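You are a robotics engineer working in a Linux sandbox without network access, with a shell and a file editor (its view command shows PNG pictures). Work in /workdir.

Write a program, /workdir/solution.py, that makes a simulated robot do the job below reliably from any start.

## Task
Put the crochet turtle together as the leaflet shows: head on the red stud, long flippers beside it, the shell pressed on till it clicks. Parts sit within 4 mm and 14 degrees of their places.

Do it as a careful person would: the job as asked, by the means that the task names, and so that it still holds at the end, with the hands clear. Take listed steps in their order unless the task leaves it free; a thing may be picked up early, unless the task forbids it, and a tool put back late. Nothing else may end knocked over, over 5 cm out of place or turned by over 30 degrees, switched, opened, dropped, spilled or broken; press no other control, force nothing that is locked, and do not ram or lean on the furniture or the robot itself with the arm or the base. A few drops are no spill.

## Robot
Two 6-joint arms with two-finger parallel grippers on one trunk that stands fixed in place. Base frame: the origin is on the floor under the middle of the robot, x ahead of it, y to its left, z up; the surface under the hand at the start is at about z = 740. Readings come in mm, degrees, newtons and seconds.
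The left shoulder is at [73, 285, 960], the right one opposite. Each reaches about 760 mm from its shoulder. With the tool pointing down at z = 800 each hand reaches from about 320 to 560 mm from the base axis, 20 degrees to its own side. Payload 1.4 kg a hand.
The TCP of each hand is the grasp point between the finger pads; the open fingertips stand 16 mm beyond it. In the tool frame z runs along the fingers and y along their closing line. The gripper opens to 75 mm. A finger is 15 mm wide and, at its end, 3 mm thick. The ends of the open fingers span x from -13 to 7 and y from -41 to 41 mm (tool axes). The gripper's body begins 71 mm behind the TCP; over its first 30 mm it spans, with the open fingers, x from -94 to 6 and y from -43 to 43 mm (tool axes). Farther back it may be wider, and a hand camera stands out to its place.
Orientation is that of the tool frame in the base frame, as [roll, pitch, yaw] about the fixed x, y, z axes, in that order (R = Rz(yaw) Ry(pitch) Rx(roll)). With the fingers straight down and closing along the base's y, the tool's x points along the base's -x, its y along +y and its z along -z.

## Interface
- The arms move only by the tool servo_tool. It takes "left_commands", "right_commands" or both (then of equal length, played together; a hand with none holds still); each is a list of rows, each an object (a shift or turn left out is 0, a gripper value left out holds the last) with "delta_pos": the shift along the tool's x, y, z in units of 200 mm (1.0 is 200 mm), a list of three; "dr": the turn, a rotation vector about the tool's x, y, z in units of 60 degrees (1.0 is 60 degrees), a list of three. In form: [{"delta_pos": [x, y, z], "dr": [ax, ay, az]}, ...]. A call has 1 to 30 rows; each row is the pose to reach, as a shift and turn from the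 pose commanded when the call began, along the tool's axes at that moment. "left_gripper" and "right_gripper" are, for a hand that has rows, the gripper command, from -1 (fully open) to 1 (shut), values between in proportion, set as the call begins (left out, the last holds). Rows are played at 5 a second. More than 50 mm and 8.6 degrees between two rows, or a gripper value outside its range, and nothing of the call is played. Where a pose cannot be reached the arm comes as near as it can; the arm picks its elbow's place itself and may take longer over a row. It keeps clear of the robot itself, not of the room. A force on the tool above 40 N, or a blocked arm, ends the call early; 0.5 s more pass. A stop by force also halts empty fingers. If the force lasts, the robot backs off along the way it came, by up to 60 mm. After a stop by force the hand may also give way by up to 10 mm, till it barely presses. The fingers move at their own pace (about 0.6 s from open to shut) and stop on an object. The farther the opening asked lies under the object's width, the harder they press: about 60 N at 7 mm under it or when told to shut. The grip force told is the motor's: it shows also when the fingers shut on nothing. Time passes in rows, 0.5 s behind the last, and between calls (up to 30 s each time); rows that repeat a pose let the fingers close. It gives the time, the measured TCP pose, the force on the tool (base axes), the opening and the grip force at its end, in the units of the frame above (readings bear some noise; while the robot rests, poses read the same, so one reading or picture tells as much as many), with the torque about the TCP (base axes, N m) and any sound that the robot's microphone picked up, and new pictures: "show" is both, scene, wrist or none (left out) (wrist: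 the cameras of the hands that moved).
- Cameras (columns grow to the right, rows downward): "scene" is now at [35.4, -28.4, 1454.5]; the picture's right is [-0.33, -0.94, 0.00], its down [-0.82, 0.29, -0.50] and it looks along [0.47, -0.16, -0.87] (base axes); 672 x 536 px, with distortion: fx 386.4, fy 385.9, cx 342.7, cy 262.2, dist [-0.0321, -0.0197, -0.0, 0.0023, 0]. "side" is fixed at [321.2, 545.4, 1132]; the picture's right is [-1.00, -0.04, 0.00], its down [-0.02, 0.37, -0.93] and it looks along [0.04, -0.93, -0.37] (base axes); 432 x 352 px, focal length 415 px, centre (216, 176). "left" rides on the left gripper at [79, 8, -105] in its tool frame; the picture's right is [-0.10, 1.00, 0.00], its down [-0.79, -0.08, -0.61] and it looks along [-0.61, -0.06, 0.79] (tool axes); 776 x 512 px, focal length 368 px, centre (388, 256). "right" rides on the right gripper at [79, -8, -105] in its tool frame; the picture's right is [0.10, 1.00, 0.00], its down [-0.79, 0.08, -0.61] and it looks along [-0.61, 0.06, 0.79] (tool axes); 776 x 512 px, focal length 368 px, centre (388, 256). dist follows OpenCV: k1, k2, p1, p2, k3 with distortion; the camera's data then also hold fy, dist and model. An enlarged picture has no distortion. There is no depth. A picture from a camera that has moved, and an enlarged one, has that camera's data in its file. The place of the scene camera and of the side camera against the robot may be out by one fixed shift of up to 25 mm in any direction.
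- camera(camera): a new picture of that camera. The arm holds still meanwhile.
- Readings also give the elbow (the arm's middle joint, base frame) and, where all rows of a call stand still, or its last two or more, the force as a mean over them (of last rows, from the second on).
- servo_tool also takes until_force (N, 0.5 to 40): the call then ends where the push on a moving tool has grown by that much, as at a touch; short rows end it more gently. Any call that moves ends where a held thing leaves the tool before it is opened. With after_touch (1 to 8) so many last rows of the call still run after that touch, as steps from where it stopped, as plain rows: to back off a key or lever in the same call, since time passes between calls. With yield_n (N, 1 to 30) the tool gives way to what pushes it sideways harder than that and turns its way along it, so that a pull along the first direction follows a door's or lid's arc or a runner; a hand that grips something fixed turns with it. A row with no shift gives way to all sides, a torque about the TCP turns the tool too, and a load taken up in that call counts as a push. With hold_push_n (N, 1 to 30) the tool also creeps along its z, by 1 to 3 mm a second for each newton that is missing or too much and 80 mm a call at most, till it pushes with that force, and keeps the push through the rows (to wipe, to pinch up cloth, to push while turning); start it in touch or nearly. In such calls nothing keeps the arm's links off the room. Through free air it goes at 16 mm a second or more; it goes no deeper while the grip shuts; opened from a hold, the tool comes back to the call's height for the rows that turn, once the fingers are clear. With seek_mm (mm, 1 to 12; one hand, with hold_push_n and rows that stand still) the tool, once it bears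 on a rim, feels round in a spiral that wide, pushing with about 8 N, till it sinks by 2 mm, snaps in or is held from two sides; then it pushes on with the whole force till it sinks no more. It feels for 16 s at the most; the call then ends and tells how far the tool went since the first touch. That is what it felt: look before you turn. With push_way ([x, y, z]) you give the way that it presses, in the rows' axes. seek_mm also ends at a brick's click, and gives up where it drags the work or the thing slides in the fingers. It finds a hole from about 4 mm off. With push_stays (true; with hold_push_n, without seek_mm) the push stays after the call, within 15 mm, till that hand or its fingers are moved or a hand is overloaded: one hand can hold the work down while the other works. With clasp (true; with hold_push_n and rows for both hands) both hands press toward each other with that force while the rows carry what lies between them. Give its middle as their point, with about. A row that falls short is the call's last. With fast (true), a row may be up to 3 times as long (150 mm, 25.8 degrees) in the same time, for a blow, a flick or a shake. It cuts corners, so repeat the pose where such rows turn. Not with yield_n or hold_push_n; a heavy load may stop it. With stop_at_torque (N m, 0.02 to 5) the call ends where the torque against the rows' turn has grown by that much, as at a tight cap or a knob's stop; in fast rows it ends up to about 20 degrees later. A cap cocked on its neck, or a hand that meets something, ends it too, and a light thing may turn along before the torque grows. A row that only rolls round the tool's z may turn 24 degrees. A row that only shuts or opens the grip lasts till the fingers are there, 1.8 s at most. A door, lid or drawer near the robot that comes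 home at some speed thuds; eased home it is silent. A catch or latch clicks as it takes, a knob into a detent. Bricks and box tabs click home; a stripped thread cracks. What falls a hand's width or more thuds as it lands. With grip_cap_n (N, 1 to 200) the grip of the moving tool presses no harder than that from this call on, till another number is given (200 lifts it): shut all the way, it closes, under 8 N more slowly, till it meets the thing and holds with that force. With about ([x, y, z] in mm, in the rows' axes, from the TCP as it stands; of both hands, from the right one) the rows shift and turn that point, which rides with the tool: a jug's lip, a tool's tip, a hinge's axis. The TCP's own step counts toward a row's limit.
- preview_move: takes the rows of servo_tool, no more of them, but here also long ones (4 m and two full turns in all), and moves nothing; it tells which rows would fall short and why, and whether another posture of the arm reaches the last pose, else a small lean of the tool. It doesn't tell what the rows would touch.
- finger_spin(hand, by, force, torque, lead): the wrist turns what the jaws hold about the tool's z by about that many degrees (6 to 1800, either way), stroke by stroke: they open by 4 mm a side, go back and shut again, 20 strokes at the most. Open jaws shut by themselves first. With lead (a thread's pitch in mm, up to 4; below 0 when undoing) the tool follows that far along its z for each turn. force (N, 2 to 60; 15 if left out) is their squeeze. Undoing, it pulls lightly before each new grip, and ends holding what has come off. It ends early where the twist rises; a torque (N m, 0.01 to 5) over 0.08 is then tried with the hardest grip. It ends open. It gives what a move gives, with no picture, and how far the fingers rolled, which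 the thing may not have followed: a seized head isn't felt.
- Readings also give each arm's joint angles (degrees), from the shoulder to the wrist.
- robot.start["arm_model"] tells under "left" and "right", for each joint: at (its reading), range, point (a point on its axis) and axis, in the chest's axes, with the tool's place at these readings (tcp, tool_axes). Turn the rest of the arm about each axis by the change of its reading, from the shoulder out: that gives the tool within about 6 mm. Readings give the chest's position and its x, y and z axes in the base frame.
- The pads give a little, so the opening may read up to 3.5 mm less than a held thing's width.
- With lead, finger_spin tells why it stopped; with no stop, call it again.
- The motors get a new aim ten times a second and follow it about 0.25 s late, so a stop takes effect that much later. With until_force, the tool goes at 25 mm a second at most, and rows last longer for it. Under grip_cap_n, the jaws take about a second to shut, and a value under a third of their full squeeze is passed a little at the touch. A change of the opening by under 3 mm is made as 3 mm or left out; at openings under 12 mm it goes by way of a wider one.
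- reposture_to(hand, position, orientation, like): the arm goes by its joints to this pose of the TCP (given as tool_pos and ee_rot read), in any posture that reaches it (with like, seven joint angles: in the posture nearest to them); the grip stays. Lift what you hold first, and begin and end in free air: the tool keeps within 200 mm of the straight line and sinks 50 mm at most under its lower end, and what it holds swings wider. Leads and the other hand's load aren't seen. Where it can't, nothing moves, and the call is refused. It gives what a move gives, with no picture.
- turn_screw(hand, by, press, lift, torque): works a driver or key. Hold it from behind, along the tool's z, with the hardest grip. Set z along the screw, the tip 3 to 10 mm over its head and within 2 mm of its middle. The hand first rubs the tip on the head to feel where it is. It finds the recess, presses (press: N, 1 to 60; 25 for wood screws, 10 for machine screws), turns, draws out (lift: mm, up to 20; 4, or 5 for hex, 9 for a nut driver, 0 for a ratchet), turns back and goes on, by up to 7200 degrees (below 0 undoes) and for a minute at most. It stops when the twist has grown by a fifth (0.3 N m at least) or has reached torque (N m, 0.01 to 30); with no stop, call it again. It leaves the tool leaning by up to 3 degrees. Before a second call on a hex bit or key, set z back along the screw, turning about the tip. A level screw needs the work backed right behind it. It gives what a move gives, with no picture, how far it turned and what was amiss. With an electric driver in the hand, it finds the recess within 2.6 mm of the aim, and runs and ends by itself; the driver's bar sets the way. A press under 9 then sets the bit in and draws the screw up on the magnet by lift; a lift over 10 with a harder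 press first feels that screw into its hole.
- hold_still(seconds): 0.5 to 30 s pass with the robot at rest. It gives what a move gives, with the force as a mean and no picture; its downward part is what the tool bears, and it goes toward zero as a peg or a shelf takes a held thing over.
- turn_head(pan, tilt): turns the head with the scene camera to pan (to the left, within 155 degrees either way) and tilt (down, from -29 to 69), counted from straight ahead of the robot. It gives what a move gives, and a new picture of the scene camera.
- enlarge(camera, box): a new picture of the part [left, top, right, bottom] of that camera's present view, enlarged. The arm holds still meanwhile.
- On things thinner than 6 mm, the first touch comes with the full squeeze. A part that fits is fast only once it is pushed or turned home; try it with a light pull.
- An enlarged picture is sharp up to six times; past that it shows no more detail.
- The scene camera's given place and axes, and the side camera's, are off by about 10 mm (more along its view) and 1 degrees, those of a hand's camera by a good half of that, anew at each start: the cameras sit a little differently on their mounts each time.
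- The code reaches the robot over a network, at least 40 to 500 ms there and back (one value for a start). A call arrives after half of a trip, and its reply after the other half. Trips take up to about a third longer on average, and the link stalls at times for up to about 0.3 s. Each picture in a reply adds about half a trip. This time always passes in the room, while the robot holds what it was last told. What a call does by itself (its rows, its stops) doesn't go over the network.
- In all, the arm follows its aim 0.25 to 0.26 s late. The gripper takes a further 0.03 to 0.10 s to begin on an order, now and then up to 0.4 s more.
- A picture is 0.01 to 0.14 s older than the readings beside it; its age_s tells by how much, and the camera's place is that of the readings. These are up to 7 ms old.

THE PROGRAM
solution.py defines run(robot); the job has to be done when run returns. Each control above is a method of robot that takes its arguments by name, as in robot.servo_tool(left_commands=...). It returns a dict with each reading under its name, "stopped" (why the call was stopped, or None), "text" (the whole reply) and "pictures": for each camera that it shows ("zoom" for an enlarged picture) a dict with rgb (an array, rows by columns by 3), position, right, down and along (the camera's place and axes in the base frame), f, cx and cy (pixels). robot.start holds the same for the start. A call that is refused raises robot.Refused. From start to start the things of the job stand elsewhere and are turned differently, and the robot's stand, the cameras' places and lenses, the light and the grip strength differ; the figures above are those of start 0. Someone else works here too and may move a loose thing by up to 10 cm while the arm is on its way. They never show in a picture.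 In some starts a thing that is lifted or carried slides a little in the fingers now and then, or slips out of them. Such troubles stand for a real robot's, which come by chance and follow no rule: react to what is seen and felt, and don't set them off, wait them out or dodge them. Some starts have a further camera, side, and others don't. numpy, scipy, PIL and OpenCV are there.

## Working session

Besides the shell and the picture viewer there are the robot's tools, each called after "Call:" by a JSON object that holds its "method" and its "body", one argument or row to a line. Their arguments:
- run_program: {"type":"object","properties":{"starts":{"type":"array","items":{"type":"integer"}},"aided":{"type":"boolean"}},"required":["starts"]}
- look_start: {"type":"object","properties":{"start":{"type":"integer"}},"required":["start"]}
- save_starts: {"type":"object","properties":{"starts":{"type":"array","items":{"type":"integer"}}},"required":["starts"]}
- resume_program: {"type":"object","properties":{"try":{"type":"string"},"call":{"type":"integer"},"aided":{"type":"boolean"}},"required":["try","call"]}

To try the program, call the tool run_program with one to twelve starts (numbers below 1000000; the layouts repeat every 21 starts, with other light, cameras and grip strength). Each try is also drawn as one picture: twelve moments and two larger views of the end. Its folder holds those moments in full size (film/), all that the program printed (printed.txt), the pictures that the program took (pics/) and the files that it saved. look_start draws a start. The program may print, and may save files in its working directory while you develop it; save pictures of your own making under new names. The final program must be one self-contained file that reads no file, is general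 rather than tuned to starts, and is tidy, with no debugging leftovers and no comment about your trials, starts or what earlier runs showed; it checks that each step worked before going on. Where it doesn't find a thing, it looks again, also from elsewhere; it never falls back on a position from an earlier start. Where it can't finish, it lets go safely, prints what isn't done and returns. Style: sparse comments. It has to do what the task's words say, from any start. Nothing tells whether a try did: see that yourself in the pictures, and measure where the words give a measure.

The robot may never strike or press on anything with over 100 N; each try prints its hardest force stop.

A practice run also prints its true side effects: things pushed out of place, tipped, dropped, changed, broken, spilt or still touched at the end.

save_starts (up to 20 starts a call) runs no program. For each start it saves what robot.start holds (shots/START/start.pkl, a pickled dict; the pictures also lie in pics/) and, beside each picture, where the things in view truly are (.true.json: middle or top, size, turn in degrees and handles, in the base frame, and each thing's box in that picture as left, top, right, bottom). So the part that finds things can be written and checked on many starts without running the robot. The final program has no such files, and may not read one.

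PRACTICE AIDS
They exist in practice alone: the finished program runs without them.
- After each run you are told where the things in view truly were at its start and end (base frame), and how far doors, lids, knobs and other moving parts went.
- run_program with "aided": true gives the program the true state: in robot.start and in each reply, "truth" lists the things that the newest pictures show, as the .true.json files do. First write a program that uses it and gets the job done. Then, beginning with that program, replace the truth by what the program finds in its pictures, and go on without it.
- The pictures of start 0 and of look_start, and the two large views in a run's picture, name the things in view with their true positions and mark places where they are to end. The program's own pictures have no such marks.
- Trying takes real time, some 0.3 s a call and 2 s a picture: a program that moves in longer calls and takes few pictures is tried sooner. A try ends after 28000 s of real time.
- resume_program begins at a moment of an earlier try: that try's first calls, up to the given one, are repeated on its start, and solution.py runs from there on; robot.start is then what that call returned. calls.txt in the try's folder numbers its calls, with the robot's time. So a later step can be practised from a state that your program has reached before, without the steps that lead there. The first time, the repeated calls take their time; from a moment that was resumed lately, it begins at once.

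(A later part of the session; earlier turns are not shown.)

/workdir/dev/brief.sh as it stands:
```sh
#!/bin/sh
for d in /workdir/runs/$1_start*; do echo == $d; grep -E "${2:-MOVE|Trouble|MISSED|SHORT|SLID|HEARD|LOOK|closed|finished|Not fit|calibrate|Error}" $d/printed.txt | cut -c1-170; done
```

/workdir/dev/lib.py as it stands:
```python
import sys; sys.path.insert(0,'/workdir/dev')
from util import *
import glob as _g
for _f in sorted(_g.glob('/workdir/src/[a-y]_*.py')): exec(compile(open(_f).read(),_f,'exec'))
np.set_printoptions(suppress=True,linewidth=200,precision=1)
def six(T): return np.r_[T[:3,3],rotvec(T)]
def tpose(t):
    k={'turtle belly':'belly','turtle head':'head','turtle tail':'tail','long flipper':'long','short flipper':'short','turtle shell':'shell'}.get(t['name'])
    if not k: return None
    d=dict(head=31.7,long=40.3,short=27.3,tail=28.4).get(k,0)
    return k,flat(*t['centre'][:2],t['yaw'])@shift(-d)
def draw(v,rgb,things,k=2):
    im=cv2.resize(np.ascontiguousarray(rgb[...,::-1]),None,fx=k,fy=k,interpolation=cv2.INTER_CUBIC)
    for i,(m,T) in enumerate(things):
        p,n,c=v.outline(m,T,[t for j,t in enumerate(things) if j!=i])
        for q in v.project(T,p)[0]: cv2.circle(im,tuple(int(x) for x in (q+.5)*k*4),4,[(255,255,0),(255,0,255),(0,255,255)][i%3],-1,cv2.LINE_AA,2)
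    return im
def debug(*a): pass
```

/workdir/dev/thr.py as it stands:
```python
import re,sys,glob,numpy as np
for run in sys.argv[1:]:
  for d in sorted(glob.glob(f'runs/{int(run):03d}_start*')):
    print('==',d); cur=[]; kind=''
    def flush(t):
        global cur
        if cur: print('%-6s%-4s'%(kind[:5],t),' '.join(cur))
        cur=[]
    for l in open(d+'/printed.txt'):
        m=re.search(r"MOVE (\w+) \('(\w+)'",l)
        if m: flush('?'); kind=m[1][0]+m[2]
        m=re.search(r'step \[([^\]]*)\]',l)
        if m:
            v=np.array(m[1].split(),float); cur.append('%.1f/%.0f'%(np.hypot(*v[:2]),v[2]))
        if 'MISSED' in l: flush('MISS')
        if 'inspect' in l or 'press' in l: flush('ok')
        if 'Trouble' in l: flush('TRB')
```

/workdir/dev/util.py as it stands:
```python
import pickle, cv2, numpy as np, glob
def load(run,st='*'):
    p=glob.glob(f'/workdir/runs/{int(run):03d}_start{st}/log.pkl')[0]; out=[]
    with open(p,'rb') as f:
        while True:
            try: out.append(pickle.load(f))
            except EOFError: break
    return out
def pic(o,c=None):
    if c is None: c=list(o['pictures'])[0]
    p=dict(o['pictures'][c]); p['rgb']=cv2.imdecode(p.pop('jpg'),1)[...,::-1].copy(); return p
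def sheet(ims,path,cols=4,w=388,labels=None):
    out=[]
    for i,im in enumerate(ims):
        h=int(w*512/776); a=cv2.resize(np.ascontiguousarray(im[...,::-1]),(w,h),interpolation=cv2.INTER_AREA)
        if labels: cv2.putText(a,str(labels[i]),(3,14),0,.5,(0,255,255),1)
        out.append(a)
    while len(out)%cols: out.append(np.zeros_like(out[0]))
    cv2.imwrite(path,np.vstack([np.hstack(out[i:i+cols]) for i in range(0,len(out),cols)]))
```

Call:
{"method": "run_program", "body": {
  "starts": [22,28,31,33,34,36]
}}

```text
start 22: the program ran to its end; ended at 691 s after 528 calls; force stops 0; side effects: none; picture: runs/018_start22/film.png
truly, at the start (base frame, mm): turtle belly middle [456.0, -68.0, 757.0], turned -135.0 degrees; turtle head middle [335.0, -282.0, 758.0], turned 17.0 degrees; turtle tail middle [599.0, 19.0, 748.0], turned 90.0 degrees; long flipper middle [320.0, 16.0, 749.0], turned 68.0 degrees; short flipper middle [416.0, 101.0, 750.0], turned 40.0 degrees; long flipper middle [418.0, -301.0, 749.0], turned -94.0 degrees; short flipper middle [308.0, -84.0, 750.0], turned -177.0 degrees; turtle shell middle [529.0, -371.0, 770.0], turned -76.0 degrees
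truly, at the end (base frame, mm): turtle belly middle [405.0, -121.0, 757.0], turned 133.0 degrees; turtle head middle [356.0, -68.0, 759.0], turned 133.0 degrees; turtle tail middle [452.0, -170.0, 748.0], turned -47.0 degrees; long flipper middle [326.0, -131.0, 749.0], turned -171.0 degrees; short flipper middle [472.0, -116.0, 750.0], turned 4.0 degrees; long flipper middle [419.0, -42.0, 749.0], turned 80.0 degrees; short flipper middle [398.0, -187.0, 750.0], turned -96.0 degrees; turtle shell middle [405.0, -121.0, 792.0], turned -42.0 degrees; skein middle [415.0, 465.0, 753.0], turned -60.0 degrees
truly, parts that move: teal kit box right side turns from 90 (shut) to 0 (open) degrees: 0 at the start, 0 to 0 on the way, 0 at the end
-0.4 -0. ]
[489]  inspect ('long', 54) 0.61 0.70 [-0.6  0.3  0.6  0.7 -0.7  1.6]
[489]  inspect ('long', -54) 0.61 0.78 [ 0.1 -0.2 -1.   1.  -0.3  0.9]
[489]  inspect ('short', 130) 0.61 0.78 [ 0.4  0.2 -0.8 -1.6 -0.6  1.4]
[489]  inspect ('short', -130) 0.61 0.70 [ 0.2 -0.  -0.  -0.6 -0.4  0.9]
[489]  inspect ('tail', 180) 0.61 0.70 [ 0.2 -0.7  0.5 -0.8  0.6  0.5]
[489]  travel right 1 0 32
[491]  sight right shell 0.56 [ 3.3 -2.  -0.5 -0.1  1.2  5.2] z -0.5 tilt 1.2
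[493]  sight right shell 0.59 [ 0.3 -0.4 -0.5  0.1 -0.3 -0.7] z -0.9 tilt 0.9
[499]  at grasp [ 0.8 -0.3  0.9 -0.3 -0.1  0.1] [-1.6, 0.4, -0.7]
[500]  gripped 26.6 [-0.1  0.2  1.1 -0.3 -0.1  0.1]
[502]    load 0.6 [-0.3  0.4  0.1  0.1 -0.3 -0.2] 26.6
[502]  travel right 3 0 33
[505]    load 0.6 [ 0.4 -0.  -0.2  0.  -0.6  0. ] 26.6
[505]   shell 0.68 belly [-0.1 -0.   0.6  0.   0.   0.1] rel [  0.3   0.4  53.5   0.1  -0.3 -83.9]
[509]    load 0.57 [-0.   0.1 -0.1  0.2  0.1 -0.2] 26.3
[509]   shell 0.76 belly [-0.5 -0.  -0.4 -0.1 -0.  -0.1] rel [  1.    0.2  42.4  -0.2  -0.5 -83.7]
[511]    load 0.59 [ 0.  0.  0.  0.  0. -0.] 26.3
[511]   shell 0.76 belly [ 0.3  0.3  0.   0.  -0.   0.1] rel [  0.7  -0.5  40.4  -0.3  -0.5 -83.6]
[511]    step [-0.   0.7 40.4] [ 0.4 -0.7 -0.7] [1.6, -0.3, 0.7]
[513]    load 0.61 [ 0.   0.  -0.   0.  -0.  -0.1] 26.3
[513]   shell 0.73 belly [-0.7  0.3  0.  -0.  -0.  -0.1] rel [  0.2  -0.6  38.   -0.4  -0.5 -83.7]
[513]    step [ 0.4  0.4 38. ] [-0.2 -0.5 -1.2] [-0.7, -0.5, 0.1]
[515]    load 0.59 [-0.   0.  -0.   0.  -0.  -0.1] 26.3
[515]   shell 0.77 belly [ 0.1  0.2 -0.1  0.  -0.  -0. ] rel [  0.5   0.3  34.9  -0.4  -0.4 -83.8]
[515]    step [-0.5  0.  34.9] [ 0.3 -0.5 -0.8] [0.4, 0.7, 0.7]
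[517]    load 0.58 [-0.   0.   0.1  0.1  0.1 -0.1] 26.3
[517]   shell 0.73 belly [-0.2 -0.1  0.1 -0.   0.  -0. ] rel [  0.4   0.1  31.7  -0.1  -0.4 -83.9]
[517]    step [-0.3  0.1 31.7] [ 0.1 -0.6 -0.4] [-0.5, -0.1, -0.6]
[519]    load 0.57 [ 0.   0.  -0.1  0.  -0.  -0.1] 26.3
[519]   shell 0.74 belly [ 0.1 -0.1 -0.1  0.  -0.   0. ] rel [  0.3  -0.4  29.1  -0.2  -0.4 -84. ]
[519]    step [ 0.2  0.4 29.1] [ 0.  -1.1 -0.6] [-0.4, 0.1, 0.7]
[520]   press [-0.4 -0.2 23.6] [-1.4, -0.5, 0.8] False
[521]   press [-0.1 -0.3 23. ] [-1.4, 0.2, 2.7] False
[522]   press [ 0.  -0.  22.5] [1.2, 0.8, 6.7] False
[523] HEARD snap
[523]   press [ 0.3 -0.2 21.2] [0.3, 0.7, 6.5] True
[527]  closed 0.60 0.71 [ -0.1   0.9  22.7   0.8   0.6 -78.9]
[527]  travel right 1 0 34
The turtle is finished.

start 28: the program ran to its end; ended at 653 s after 471 calls; force stops 0; side effects: none; picture: runs/018_start28/film.png
truly, at the start (base frame, mm): turtle belly middle [533.0, -202.0, 757.0], turned -88.0 degrees; turtle head middle [366.0, -393.0, 758.0], turned -66.0 degrees; turtle tail middle [593.0, -86.0, 748.0], turned -165.0 degrees; long flipper middle [550.0, 29.0, 749.0], turned 95.0 degrees; short flipper middle [489.0, -36.0, 750.0], turned 85.0 degrees; long flipper middle [387.0, -241.0, 749.0], turned 65.0 degrees; short flipper middle [366.0, -93.0, 750.0], turned 10.0 degrees; turtle shell middle [596.0, -429.0, 770.0], turned -63.0 degrees
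truly, at the end (base frame, mm): turtle belly middle [390.0, -144.0, 757.0], turned -41.0 degrees; turtle head middle [445.0, -191.0, 759.0], turned -41.0 degrees; turtle tail middle [339.0, -100.0, 748.0], turned 139.0 degrees; long flipper middle [384.0, -224.0, 749.0], turned -95.0 degrees; short flipper middle [324.0, -155.0, 750.0], turned -171.0 degrees; long flipper middle [468.0, -126.0, 749.0], turned 13.0 degrees; short flipper middle [392.0, -77.0, 750.0], turned 89.0 degrees; turtle shell middle [390.0, -144.0, 792.0], turned -134.0 degrees; skein middle [465.0, 415.0, 753.0], turned -60.0 degrees; skein middle [545.0, 415.0, 753.0], turned -20.0 degrees; teal kit box right front ear middle [404.0, 510.0, 741.0], turned to -0.0 degrees (shut 90.0, open 0.0)
truly, parts that move: teal kit box right front ear turns from 90 (shut) to 0 (open) degrees: -0 at the start, -0 to -0 on the way, -0 at the end; teal kit box right back ear turns from 90 (shut) to 0 (open) degrees: 0 at the start, 0 to 0 on the way, 0 at the end; teal kit box right side turns from 90 (shut) to 0 (open) degrees: 0 at the start, 0 to 0 on the way, 0 at the end
0.7, -0.3]
[441]    load 0.66 [-0.   0.   0.   0.1  0.  -0.2] 26.2
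[441]   shell 0.76 belly [-0.4  0.1 -0.4  0.  -0.   0. ] rel [  1.    1.8  35.    0.3  -0.3 -29.3]
[441]    step [ 1.9  0.6 35.1] [-0.2 -0.2 -1.3] [-0.4, -2.0, 1.3]
[443]    load 0.62 [ 0.  -0.   0.  -0.  -0.1 -0. ] 26.2
[443]   shell 0.79 belly [-0.2  0.1  0.   0.  -0.  -0. ] rel [  1.    1.8  35.1   0.5  -0.4 -29.3]
[443]    step [ 1.8  0.6 35.1] [-1.8 -0.9 -1.8] [2.5, 0.7, 1.2]
[445]    load 0.64 [-0.   0.  -0.1  0.   0.  -0. ] 26.2
[445]   shell 0.77 belly [-0.   0.3  0.2 -0.   0.  -0. ] rel [  0.9   1.8  35.1   0.8  -0.4 -29.3]
[445]    step [ 1.8  0.6 35.1] [-3.5 -1.6 -2.5] [1.9, 0.8, 1.5]
[447]    load 0.63 [ 0.   0.   0.   0.   0.1 -0.1] 26.2
[447]   shell 0.75 belly [-0.1 -0.3 -0.1 -0.1 -0.   0. ] rel [  0.9   1.8  35.2   1.3  -0.5 -29.5]
[447]    step [ 1.8  0.7 35.2] [-4.7 -2.  -2.9] [2.6, 0.4, 3.1]
[447]  MISSED [0. 0. 0.]
[452]    load 0.65 [ 0.  -0.   0.  -0.1 -0.1  0.2] 26.2
[452]   shell 0.75 belly [ 0.4 -0.1  0.   0.   0.  -0.1] rel [ -0.5   0.8  43.2   0.3  -0.4 -29.4]
[454]    load 0.65 [ 0.  -0.1  0.  -0.2 -0.1  0.1] 26.2
[454]   shell 0.75 belly [ 1.1 -0.2  0.1  0.   0.  -0.1] rel [ -0.7   0.5  40.    0.2  -0.5 -29.2]
[454]    step [-0.3  0.6 40. ] [-0.5  0.2  0.3] [0.3, 0.7, 0.8]
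[456]    load 0.64 [0. 0. 0. 0. 0. 0.] 26.2
[456]   shell 0.73 belly [-0.7  0.2 -0.   0.  -0.   0.1] rel [ -0.6   0.6  37.4   0.2  -0.4 -29.2]
[456]    step [-0.1  0.7 37.4] [-0.  -1.1  0.1] [0.4, 0.1, 1.0]
[458]    load 0.67 [-0.  -0.1  0.1 -0.1 -0.1  0.1] 26.2
[458]   shell 0.78 belly [ 0.7 -0.4 -0.1 -0.   0.  -0.1] rel [ -1.   -0.5  33.8  -0.1  -0.5 -29.1]
[458]    step [-1.1  0.1 33.8] [ 0.6 -0.6  1.1] [-1.6, -0.3, 0.1]
[460]    load 0.64 [-0.   0.1 -0.1  0.2  0.1  0.2] 26.2
[460]   shell 0.78 belly [-0.6  0.2  0.   0.  -0.   0.1] rel [ -0.1   0.4  30.8   0.2  -0.5 -28.9]
[460]    step [ 0.1  0.2 30.8] [ 1.  -1.3  1.2] [0.6, -0.1, 0.4]
[462]    load 0.66 [ 0.  -0.1 -0.  -0.3 -0.1  0.1] 26.2
[462]   shell 0.77 belly [-0.  -0.   0.2 -0.   0.  -0. ] rel [ -0.3   0.   28.7  -0.1  -0.5 -28.8]
[462]    step [-0.3  0.1 28.7] [ 1.1 -1.5  0.2] [0.5, 0.3, 1.0]
[463]   press [-0.3 -0.5 24.6] [-1.2, -0.2, 0.3] False
[464]   press [ 0.4 -0.2 23.3] [-0.6, 0.1, 2.2] False
[465]   press [ 0.2 -0.3 22.5] [0.8, 0.5, 5.7] False
[466] HEARD snap
[466]   press [ 0.1 -0.4 21.8] [1.4, -0.2, 8.1] True
[470]  closed 0.65 0.74 [ -0.3  -0.7  23.   -1.2   0.2 -23.7]
[470]  travel right 1 0 30
The turtle is finished.

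start 31: the program ran to its end; ended at 353 s after 183 calls; force stops 0; side effects: none; picture: runs/018_start31/film.png
truly, at the start (base frame, mm): turtle belly middle [409.0, -110.0, 757.0], turned -155.0 degrees; turtle head middle [241.0, -439.0, 758.0], turned 97.0 degrees; turtle tail middle [401.0, 152.0, 748.0], turned -35.0 degrees; long flipper middle [264.0, 78.0, 749.0], turned 89.0 degrees; short flipper middle [327.0, 32.0, 750.0], turned 95.0 degrees; long flipper middle [342.0, -261.0, 749.0], turned -159.0 degrees; short flipper middle [269.0, -121.0, 750.0], turned -16.0 degrees; turtle shell middle [488.0, -335.0, 770.0], turned -178.0 degrees; leaflet middle [680.0, -202.0, 873.0], turned -91.0 degrees; leaflet middle [689.0, 280.0, 873.0], turned -90.0 degrees; skein middle [365.0, 465.0, 753.0], turned -60.0 degrees
truly, at the end (base frame, mm): turtle belly middle [381.0, -119.0, 757.0], turned 133.0 degrees; turtle head middle [332.0, -66.0, 759.0], turned 134.0 degrees; turtle tail middle [401.0, 152.0, 748.0], turned -35.0 degrees; long flipper middle [264.0, 78.0, 749.0], turned 89.0 degrees; short flipper middle [327.0, 32.0, 750.0], turned 95.0 degrees; long flipper middle [355.0, -51.0, 768.0], turned -119.0 degrees; short flipper middle [245.0, -217.0, 750.0], turned -62.0 degrees; turtle shell middle [488.0, -335.0, 770.0], turned -178.0 degrees; skein middle [365.0, 465.0, 753.0], turned -60.0 degrees; skein middle [445.0, 465.0, 753.0], turned -20.0 degrees
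  -0.   0.1] 31.0
[155]  travel left 5 0 12
[157] DROP long 0.66 [ 388.4  -19.2   56.1    0.4    0.4 -126.1]
Trouble: test drop
[160]  travel left 1 0 29
[164] survey [('belly', [383.0, -119.0], 134), ('shell', [492.0, -333.0], 0), ('short', [235.0, -196.0], -61), ('short', [329.0, 4.0], 96), ('long', [263.0, 36.0], 90), ('tail', [376.0, 169.0], -34), ('long', [339.0, -122.0], 69)] [('head', 0)]
[164] seat costs [[0.8, inf, inf, inf, inf], [inf, 0.0, 0.1, 0.0, 0.0]]
Trouble: no way to move the long flipper was found
[167] survey [('belly', [385.0, -117.0], 134), ('shell', [493.0, -331.0], 0), ('long', [264.0, 38.0], 90), ('short', [330.0, 6.0], 95), ('short', [237.0, -194.0], -61), ('tail', [378.0, 171.0], -34), ('long', [372.0, -20.0], -104)] [('head', 0)]
[167] seat costs [[0.8, inf, inf, inf, inf], [inf, 0.0, 0.1, 0.0, 0.0]]
Trouble: no way to move the long flipper was found
[169] survey [('belly', [385.0, -117.0], 134), ('shell', [493.0, -331.0], 0), ('long', [264.0, 38.0], 90), ('short', [330.0, 6.0], 96), ('short', [236.0, -194.0], -61), ('tail', [378.0, 171.0], -34), ('long', [372.0, -20.0], -103)] [('head', 0)]
[169] seat costs [[0.8, inf, inf, inf, inf], [inf, 0.0, 0.1, 0.0, 0.0]]
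Trouble: no way to move the long flipper was found
[172] LOOK AGAIN ['shell']
[175] survey [('belly', [383.0, -119.0], 134), ('shell', [492.0, -335.0], 0), ('short', [235.0, -195.0], -61), ('short', [329.0, 4.0], 96), ('long', [263.0, 36.0], 90), ('tail', [376.0, 169.0], -34), ('long', [339.0, -122.0], 69)] [('head', 0)]
[175] seat costs [[0.8, inf, inf, inf, inf], [inf, 0.0, 0.1, 0.0, 0.0]]
Trouble: no way to move the long flipper was found
[178] LOOK AGAIN ['shell']
[181] survey [('belly', [383.0, -119.0], 134), ('shell', [492.0, -335.0], 0), ('short', [235.0, -195.0], -61), ('short', [329.0, 4.0], 96), ('long', [263.0, 36.0], 90), ('tail', [376.0, 169.0], -34), ('long', [339.0, -122.0], 69)] [('head', 0)]
[181] seat costs [[0.8, inf, inf, inf, inf], [inf, 0.0, 0.1, 0.0, 0.0]]
Trouble: no way to move the long flipper was found
[183] survey [('belly', [383.0, -119.0], 134), ('shell', [493.0, -333.0], 0), ('short', [235.0, -196.0], -61), ('short', [329.0, 4.0], 96), ('long', [263.0, 36.0], 90), ('tail', [376.0, 169.0], -34), ('long', [339.0, -121.0], 69)] [('head', 0)]
[183] seat costs [[0.8, inf, inf, inf, inf], [inf, 0.0, 0.1, 0.0, 0.0]]
Trouble: no way to move the long flipper was found
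Not fitted: long flipper, long flipper, short flipper, short flipper, tail, shell

start 33: the program ran to its end; ended at 652 s after 480 calls; force stops 0; side effects: none; picture: runs/018_start33/film.png
truly, at the start (base frame, mm): turtle belly middle [412.0, -49.0, 757.0], turned -71.0 degrees; turtle head middle [249.0, -235.0, 758.0], turned 37.0 degrees; turtle tail middle [463.0, 189.0, 748.0], turned -8.0 degrees; long flipper middle [379.0, 231.0, 749.0], turned -83.0 degrees; short flipper middle [492.0, 95.0, 750.0], turned 142.0 degrees; long flipper middle [351.0, -262.0, 749.0], turned -73.0 degrees; short flipper middle [275.0, 66.0, 750.0], turned 172.0 degrees; turtle shell middle [481.0, -290.0, 770.0], turned 106.0 degrees; leaflet middle [689.0, -80.0, 873.0], turned -90.0 degrees; skein middle [365.0, 565.0, 753.0], turned -60.0 degrees; skein middle [445.0, 565.0, 753.0], turned -20.0 degrees; leaflet middle [689.0, 380.0, 873.0], turned -90.0 degrees; skein middle [525.0, 565.0, 753.0], turned 20.0 degrees
truly, at the end (base frame, mm): turtle belly middle [394.0, -47.0, 757.0], turned -78.0 degrees; turtle head middle [411.0, -117.0, 759.0], turned -76.0 degrees; turtle tail middle [382.0, 19.0, 748.0], turned 99.0 degrees; long flipper middle [342.0, -107.0, 749.0], turned -131.0 degrees; short flipper middle [436.0, 5.0, 750.0], turned 50.0 degrees; long flipper middle [468.0, -79.0, 749.0], turned -22.0 degrees; short flipper middle [335.0, -16.0, 750.0], turned 151.0 degrees; turtle shell middle [394.0, -47.0, 792.0], turned 174.0 degrees
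truly, parts that move: teal kit box right side turns from 90 (shut) to 0 (open) degrees: 0 at the start, 0 to 0 on the way, 0 at the end; teal kit box right front ear turns from 90 (shut) to 0 (open) degrees: -0 at the start, -0 to -0 on the way, -0 at the end; teal kit box right back ear turns from 90 (shut) to 0 (open) degrees: 0 at the start, 0 to 0 on the way, 0 at the end
el [  1.3  -2.2  54.6  -0.8   0.2 117. ]
[451]    load 0.61 [ 0.3  0.  -0.   0.1 -0.7  0.2] 26.0
[451]   shell 0.70 belly [-0.  -0.3 -0.6  0.  -0.  -0. ] rel [ -0.5   1.6  42.8   1.   -0.9 117.5]
[454]    load 0.61 [-0.1 -0.   0.  -0.   0.2  0.1] 26.0
[454]   shell 0.68 belly [ 0.3 -0.1  0.3  0.   0.   0. ] rel [ -0.1  -0.4  42.1   0.5  -0.6 117.7]
[456]    load 0.6 [ 0.1 -0.  -0.   0.  -0.2  0. ] 26.0
[456]   shell 0.74 belly [-0.1  0.1 -0.1  0.   0.  -0. ] rel [ -0.5   0.4  42.3   0.8  -0.8 117.7]
[456]    step [ 0.2  0.4 42.3] [-0.  -0.3 -3. ] [-1.5, -0.8, -0.8]
[458]    load 0.62 [ 0.  0. -0.  0. -0. -0.] 26.0
[458]   shell 0.68 belly [ 0.2  0.3 -0.1 -0.   0.   0. ] rel [ -1.1   1.5  40.9   1.1  -1.  117.7]
[458]    step [ 1.2  1.2 40.9] [-1.4 -1.2 -4.3] [0.4, 0.5, 0.2]
[460]    load 0.59 [-0.1 -0.   0.  -0.   0.1  0.1] 26.0
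[460]   shell 0.74 belly [-0.5  0.1  0.2  0.   0.  -0. ] rel [ -0.4   0.1  39.2   0.8  -0.8 117.8]
[460]    step [-0.1  0.2 39.2] [-1.5 -2.1 -3.2] [3.7, 2.2, -0.6]
[462]    load 0.6 [-0.   0.   0.1 -0.1  0.1  0.3] 26.0
[462]   shell 0.72 belly [ 0.1 -0.2 -0.   0.   0.  -0. ] rel [ -0.2  -0.5  37.1   0.6  -0.9 118.1]
[462]    step [-0.6 -0.2 37.1] [-0.8 -1.8 -3.8] [0.2, -0.4, 0.1]
[464]    load 0.59 [-0.1 -0.   0.   0.   0.1  0.1] 26.0
[464]   shell 0.71 belly [ 0.3  0.1 -0.1  0.   0.  -0. ] rel [ -0.3  -0.2  35.6   0.5  -0.8 118.2]
[464]    step [-0.4  0.  35.6] [-0.7 -1.6 -4.9] [-1.1, -0.9, 0.5]
[466]    load 0.6 [ 0.1 -0.  -0.1  0.1 -0.3  0. ] 26.0
[466]   shell 0.67 belly [-0.   0.  -0.2 -0.   0.   0. ] rel [ -1.    1.1  34.3   1.1  -1.1 118.2]
[466]    step [ 0.9  1.  34.3] [-1.3 -2.4 -6.4] [-0.2, -1.3, 0.6]
[468]    load 0.61 [-0.1  0.   0.1 -0.1  0.3  0.2] 26.0
[468]   shell 0.69 belly [-0.2 -0.3  0.3  0.  -0.  -0. ] rel [ -0.4   0.   30.9   0.8  -1.  118.4]
[468]    step [-0.1  0.2 30.9] [-1.  -3.  -5.9] [1.4, -0.6, 0.0]
[470]    load 0.59 [-0.  -0.  -0.  -0.   0.1  0. ] 26.0
[470]   shell 0.71 belly [ 0.5  0.1 -0.1 -0.  -0.  -0. ] rel [ -0.4   0.3  28.5   0.7  -1.  118.5]
[470]    step [ 0.2  0.3 28.5] [-1.5 -2.9 -6.3] [0.4, -0.2, 0.4]
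[471]   press [-0.4 -0.  24.1] [-0.3, 0.0, 0.1] False
[472]   press [-0.2 -0.1 23.5] [1.0, 1.4, 3.7] False
[473]   press [ 0.1 -0.7 22.7] [3.5, 2.0, 4.8] False
[474]   press [-0.3 -0.1 22.5] [2.3, 2.1, 7.4] False
[475] HEARD snap
[475]   press [ 0.9  0.5 20.9] [2.7, 2.3, 9.8] True
[479]  closed 0.66 0.56 [  1.1  -1.5  23.2  -0.2   0.7 112.2]
[479]  travel right 1 0 32
The turtle is finished.

start 34: the program ran to its end; ended at 282 s after 188 calls; force stops 0; side effects: none; picture: runs/018_start34/film.png
truly, at the start (base frame, mm): turtle belly middle [489.0, 31.0, 757.0], turned 173.0 degrees; turtle head middle [395.0, -187.0, 758.0], turned 69.0 degrees; turtle tail middle [326.0, -64.0, 748.0], turned -11.0 degrees; long flipper middle [320.0, 186.0, 749.0], turned 0.0 degrees; short flipper middle [429.0, 189.0, 750.0], turned -8.0 degrees; long flipper middle [508.0, -122.0, 749.0], turned -45.0 degrees; short flipper middle [310.0, 99.0, 750.0], turned -108.0 degrees; turtle shell middle [529.0, -248.0, 770.0], turned -2.0 degrees; leaflet middle [732.0, -63.0, 873.0], turned -89.0 degrees; skein middle [415.0, 565.0, 753.0], turned -60.0 degrees
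truly, at the end (base frame, mm): turtle belly middle [386.0, -20.0, 757.0], turned -69.0 degrees; turtle head middle [406.0, -88.0, 759.0], turned -79.0 degrees; turtle tail middle [281.0, -200.0, 748.0], turned -93.0 degrees; long flipper middle [316.0, -49.0, 749.0], turned -70.0 degrees; short flipper middle [429.0, 189.0, 750.0], turned -8.0 degrees; long flipper middle [462.0, -44.0, 749.0], turned -20.0 degrees; short flipper middle [310.0, 99.0, 750.0], turned -108.0 degrees; turtle shell middle [529.0, -248.0, 770.0], turned -2.0 degrees
y [('belly', [385.0, -17.0], -73), ('shell', [529.0, -248.0], 0), ('short', [322.0, 125.0], -110), ('short', [407.0, 193.0], -10), ('long', [307.0, -6.0], -72), ('tail', [284.0, -171.0], -94)] [('head', 0), ('long', 54)]
[160] seat costs [[0.7, 0.0, inf, inf], [inf, inf, 0.0, 0.0]]
Trouble: no way to move the long flipper was found
[163] survey [('belly', [390.0, -13.0], -73), ('shell', [533.0, -244.0], 0), ('short', [326.0, 127.0], -108), ('long', [311.0, -4.0], -75), ('short', [411.0, 198.0], -10), ('tail', [288.0, -168.0], -95)] [('head', 0), ('long', 54)]
[163] seat costs [[0.7, 0.0, inf, inf], [inf, inf, 0.0, 0.0]]
Trouble: no way to move the long flipper was found
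[165] survey [('belly', [390.0, -13.0], -73), ('shell', [533.0, -244.0], 0), ('short', [326.0, 127.0], -108), ('long', [311.0, -4.0], -74), ('short', [411.0, 197.0], -9), ('tail', [288.0, -168.0], -94)] [('head', 0), ('long', 54)]
[165] seat costs [[0.7, 0.0, inf, inf], [inf, inf, 0.0, 0.0]]
Trouble: no way to move the long flipper was found
[168] survey [('belly', [382.0, -23.0], -73), ('shell', [527.0, -254.0], 0), ('short', [319.0, 118.0], -109), ('long', [305.0, -14.0], -75), ('short', [403.0, 187.0], -10), ('tail', [281.0, -177.0], -94)] [('head', 0), ('long', 54)]
[168] seat costs [[0.7, 0.0, inf, inf], [inf, inf, 0.0, 0.0]]
Trouble: no way to move the long flipper was found
[170] survey [('belly', [382.0, -23.0], -73), ('shell', [526.0, -254.0], 0), ('short', [319.0, 119.0], -110), ('long', [304.0, -14.0], -75), ('short', [403.0, 187.0], -11), ('tail', [281.0, -177.0], -94)] [('head', 0), ('long', 54)]
[170] seat costs [[0.7, 0.0, inf, inf], [inf, inf, 0.0, 0.0]]
[170] MOVE left ('long', 0, -30, 23) [280. 175.] 60 None
[170]  travel left 1 0 35
[172]  sight left long 0.85 [-1.6 13.6  4.  41.9 -9.2 -3.3] z 4.0 tilt 42.9
[174]  sight left long 0.8 [-1.2  1.  -1.3 -0.   0.1  0.4] z 3.6 tilt 42.8
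[180]  at grasp [-3.9  2.6 -1.2 -1.9 -2.   0.3] [-2.5, 3.0, 11.6]
[181]  gripped 20.4 [-4.5  4.4 -0.9 -2.3 -2.4  0.2]
Trouble: the grip on the long flipper failed
[183]  travel left 1 0 30
[188] survey [('belly', [393.0, -19.0], -70), ('shell', [533.0, -247.0], 0), ('long', [309.0, -10.0], -71), ('short', [325.0, 126.0], -109), ('short', [410.0, 194.0], -9), ('tail', [287.0, -170.0], -94)] [('head', 0), ('long', 54)]
[188] seat costs [[0.8, 0.0, inf, inf], [inf, inf, 0.2, 0.0]]
Trouble: no way to move the long flipper was found
Not fitted: long flipper, short flipper, short flipper, tail, shell

start 36: the program ran to its end; ended at 675 s after 475 calls; force stops 0; side effects: none; picture: runs/018_start36/film.png
truly, at the start (base frame, mm): turtle belly middle [460.0, -18.0, 757.0], turned 2.0 degrees; turtle head middle [340.0, -276.0, 758.0], turned -102.0 degrees; turtle tail middle [569.0, 130.0, 748.0], turned -85.0 degrees; long flipper middle [385.0, 250.0, 749.0], turned -92.0 degrees; short flipper middle [457.0, 103.0, 750.0], turned 23.0 degrees; long flipper middle [426.0, -201.0, 749.0], turned -103.0 degrees; short flipper middle [341.0, 29.0, 750.0], turned -84.0 degrees; turtle shell middle [533.0, -259.0, 770.0], turned 91.0 degrees
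truly, at the end (base frame, mm): turtle belly middle [380.0, -38.0, 757.0], turned -83.0 degrees; turtle head middle [388.0, -109.0, 759.0], turned -83.0 degrees; turtle tail middle [372.0, 30.0, 748.0], turned 96.0 degrees; long flipper middle [322.0, -92.0, 749.0], turned -137.0 degrees; short flipper middle [426.0, 11.0, 750.0], turned 46.0 degrees; long flipper middle [450.0, -76.0, 749.0], turned -28.0 degrees; short flipper middle [324.0, 0.0, 750.0], turned 146.0 degrees; turtle shell middle [380.0, -38.0, 792.0], turned 128.0 degrees; skein middle [415.0, 515.0, 753.0], turned -60.0 degrees
truly, parts that move: teal kit box right front ear turns from 90 (shut) to 0 (open) degrees: -0 at the start, -0 to -0 on the way, -0 at the end; teal kit box right side turns from 90 (shut) to 0 (open) degrees: 0 at the start, 0 to 0 on the way, 0 at the end; teal kit box right back ear turns from 90 (shut) to 0 (open) degrees: 0 at the start, 0 to 0 on the way, 0 at the end
.5 -0.4  0.8  0.1  0.2  0.8]
[440]  inspect ('long', -54) 0.65 0.74 [-0.1  0.1  0.1  0.2 -0.1  0.3]
[440]  inspect ('short', 130) 0.65 0.79 [ 0.1 -0.5 -0.6  0.3 -0.6 -0.3]
[440]  inspect ('short', -130) 0.65 0.69 [ 0.4 -0.1 -0.2  0.9 -0.1 -0.6]
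[440]  inspect ('tail', 180) 0.65 0.80 [ 0.5  0.4 -0.8  0.6  0.  -1.1]
[440]  travel right 1 0 13
[442]  sight right shell 0.61 [ 2.9 -5.  -0.2  0.2  1.  -6.2] z -0.2 tilt 1.0
[444]  sight right shell 0.67 [-0.4 -0.2 -0.5 -0.2 -0.  -0.3] z -0.7 tilt 1.0
[446]  at grasp [ 0.1  0.1 -0.6 -0.  -0.   0.5] [-1.6, 0.7, 0.3]
[447]  gripped 27.0 [0.  0.1 0.  0.1 0.2 0.1]
[449]    load 0.66 [-0.6  0.2 -0.1  0.2 -0.  -0.4] 27.0
[449]  travel right 5 0 18
[452]    load 0.62 [ 0.5 -0.1 -0.3 -0.2 -0.9  0. ] 27.0
[452]   shell 0.70 belly [-0.1  0.3  0.5  0.  -0.   0. ] rel [ -0.2  -1.3  54.3   0.2  -0.3 143.5]
[455]    load 0.64 [-0.1  0.  -0.   0.1  0.5 -0. ] 27.0
[455]   shell 0.72 belly [ 0.1 -0.2 -0.1  0.  -0.   0. ] rel [  0.   -0.6  43.1  -0.2  -0.6 143.5]
[457]    load 0.59 [ 0.1 -0.   0.  -0.1 -0.2 -0. ] 27.0
[457]   shell 0.73 belly [ 0.  -0.1 -0.3  0.   0.1 -0. ] rel [ -0.3  -0.6  40.   -0.4  -0.7 143.6]
[457]    step [-0.5 -0.1 40. ] [ 0.6 -0.   0.6] [-0.7, -2.0, 0.1]
[459]    load 0.59 [ 0.   0.   0.  -0.  -0.1 -0. ] 27.0
[459]   shell 0.74 belly [ 0.2  0.3  0.   0.   0.  -0.1] rel [ -0.4  -0.5  37.2  -0.4  -0.7 143.6]
[459]    step [-0.4  0.  37.2] [0.7 0.  0.6] [-0.1, -1.4, 0.3]
[461]    load 0.6 [ 0.  -0.  -0.1  0.  -0.1  0.1] 27.0
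[461]   shell 0.76 belly [ 0.1  0.1  0.   0.   0.  -0. ] rel [ -0.8   0.2  35.5  -0.2  -0.7 143.7]
[461]    step [ 0.2  0.5 35.5] [ 0.5 -0.3 -0.6] [-0.6, -0.9, -0.3]
[463]    load 0.59 [-0.  -0.   0.   0.   0.1 -0. ] 27.0
[463]   shell 0.77 belly [ 0.1  0.1 -0.1 -0.1 -0.  -0. ] rel [ -0.6  -0.1  32.9  -0.3  -0.8 143.7]
[463]    step [-0.1  0.3 32.9] [ 0.5 -0.5 -0.6] [0.9, -0.5, 0.1]
[465]    load 0.6 [-0.   0.  -0.   0.   0.   0.1] 27.0
[465]   shell 0.76 belly [-0.1 -0.2  0.1 -0.  -0.   0.1] rel [ -0.6   0.1  30.   -0.3  -0.8 143.8]
[465]    step [ 0.2  0.4 30. ] [ 0.5 -1.  -0.7] [0.0, -0.1, 0.0]
[466]   press [ 0.2  0.2 26. ] [-0.4, -0.1, -0.2] False
[467]   press [-0.   0.2 23.4] [-0.7, 0.9, 1.3] False
[468]   press [-0.1  0.2 22.9] [0.5, 0.6, 4.7] False
[469]   press [-0.2 -0.  22.2] [1.9, 1.6, 6.9] False
[470] HEARD snap
[470]   press [-0.2 -0.1 22. ] [2.8, 1.3, 7.8] True
[474]  closed 0.62 0.65 [  0.5  -0.8  23.2  -0.4   0.4 150. ]
[474]  travel right 1 0 29
The turtle is finished.
```

```bash
cd /workdir; dev/brief.sh 018 'Trouble|MISSED|SHORT|SLID|LOOK|closed|DROP|tilt [1-9][0-9]' | cut -c1-130 | uniq; python dev/thr.py 18 | grep -E '==|head|MISS' | cut -c1-120
```

```text
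== /workdir/runs/018_start22
Trouble: the belly isn't where it was seen
[89]  MISSED [0. 0. 0.]
[223] DROP short 0.86 [ 388.7 -154.7   39.9   -0.6    0.6  -96.1]
Trouble: test drop
[310]  MISSED [-0.5 -0.1  1.1]
[349]    SLID 0.77 [-3.   1.8  0.7 -0.7 -0.1  5.6] 19.2
[412] DROP shell 0.43 [ 468.  -236.    47.5   -0.9    1.3  -14.1]
Trouble: test drop
Trouble: not all the limbs sit in their places
[527]  closed 0.60 0.71 [ -0.1   0.9  22.7   0.8   0.6 -78.9]
== /workdir/runs/018_start28
[26] DROP short 0.35 [332.3  11.8  27.1   0.5  -0.4 -17.4]
Trouble: test drop
[330] DROP tail 1.09 [ 554.6 -170.2   26.4   -0.3   -0.5  -90.1]
Trouble: test drop
[389] DROP shell 0.55 [ 547.8 -361.2   21.2    0.2    1.4    0.1]
Trouble: test drop
[428]  MISSED [0. 0. 0.]
[447]  MISSED [0. 0. 0.]
[470]  closed 0.65 0.74 [ -0.3  -0.7  23.   -1.2   0.2 -23.7]
== /workdir/runs/018_start31
[157] DROP long 0.66 [ 388.4  -19.2   56.1    0.4    0.4 -126.1]
Trouble: test drop
Trouble: no way to move the long flipper was found
[172] LOOK AGAIN ['shell']
Trouble: no way to move the long flipper was found
[178] LOOK AGAIN ['shell']
Trouble: no way to move the long flipper was found
== /workdir/runs/018_start33
[131] DROP long 1.02 [ 389.5  -81.5   35.5   -0.6   -0.4 -131.5]
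Trouble: test drop
Trouble: the short flipper isn't where it was seen
[265] DROP short 0.89 [317.6  64.7  23.7   0.6   0.  120. ]
Trouble: test drop
[402] DROP shell 0.65 [ 427.8 -104.6   57.6    0.     0.5   28.1]
Trouble: test drop
[410]  sight right shell 0.61 [-28.2  10.9  30.5  -5.5  11.6   5.9] z 30.5 tilt 12.9
[412]  sight right shell 0.54 [ 0.2  0.4  0.1  0.3 -0.4  0.5] z 30.6 tilt 12.4
[479]  closed 0.66 0.56 [  1.1  -1.5  23.2  -0.2   0.7 112.2]
== /workdir/runs/018_start34
Trouble: the belly isn't where it was seen
[153] DROP long 0.88 [ 364.   -14.8   57.1   -0.    -0.3 -115.9]
Trouble: test drop
Trouble: no way to move the long flipper was found
[172]  sight left long 0.85 [-1.6 13.6  4.  41.9 -9.2 -3.3] z 4.0 tilt 42.9
[174]  sight left long 0.8 [-1.2  1.  -1.3 -0.   0.1  0.4] z 3.6 tilt 42.8
Trouble: the grip on the long flipper failed
Trouble: no way to move the long flipper was found
== /workdir/runs/018_start36
[71] DROP head 0.34 [ 378.4 -194.7   40.4    0.1   -0.2  -93.7]
Trouble: test drop
[114]  sight right long 0.11 [-26.4 -33.2   4.3 -37.8   1.8   2.7] z 4.3 tilt 37.8
Trouble: the long flipper isn't where it was seen
[191] DROP long 1.1 [ 348.6  -62.8   36.4    0.1   -0.3 -136.6]
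Trouble: test drop
[287] DROP short 0.55 [290.4  66.   25.4  -0.3   0.5  79.3]
Trouble: test drop
[345] DROP tail 0.46 [ 444.   111.8   19.9    6.7    3.5 -146. ]
Trouble: test drop
[430] DROP shell 0.34 [ 497.8 -180.    55.3   -1.4    1.4  -21.7]
Trouble: test drop
[474]  closed 0.62 0.65 [  0.5  -0.8  23.2  -0.4   0.4 150. ]
== runs/018_start22
rhead MISS 0.3/17 0.5/14 1.7/12 1.7/13 1.7/12
rhead ok   1.5/18 1.5/15 1.3/14 1.4/13 1.3/12 1.0/13 1.1/12 1.2/13 1.1/12 1.2/12 0.9/12 0.5/9 0.1/7
rshor MISS 0.6/19 0.7/17 0.6/15 0.9/13 0.9/13 0.9/13
== runs/018_start28
rhead ok   1.2/17 0.6/15 0.6/14 0.4/10 0.6/7
rshel MISS 1.2/40 0.5/39 0.9/36 2.3/35 2.3/35 2.3/35 2.1/35
rshel MISS 0.9/41 1.1/37 0.8/36 2.0/35 1.9/35 1.9/35 1.9/35
== runs/018_start31
rhead ok   0.7/17 1.8/16 1.5/14 2.1/13 1.9/13 1.0/13 0.7/8 0.8/7
== runs/018_start33
rhead ok   1.1/17 0.8/16 0.7/12 0.4/10 0.1/7
== runs/018_start34
rhead ok   0.8/17 0.2/14 0.8/10 0.7/7
== runs/018_start36
rhead ok   1.5/17 1.0/16 0.9/13 0.9/10 0.3/7
```

```bash
cd /workdir; python - <<'E'
exec(open('/workdir/dev/lib.py').read())
ims=[]
for st,n in((31,164),(31,163),(34,160),(34,172)):
    L=load(18,st); ims.append(cv2.resize(pic(L[n][3])['rgb'][...,::-1],(776,600)))
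cv2.imwrite('v/s.png',np.vstack([np.hstack(ims[:2]),np.hstack(ims[2:])]))
E
```

```text
(no output)
```

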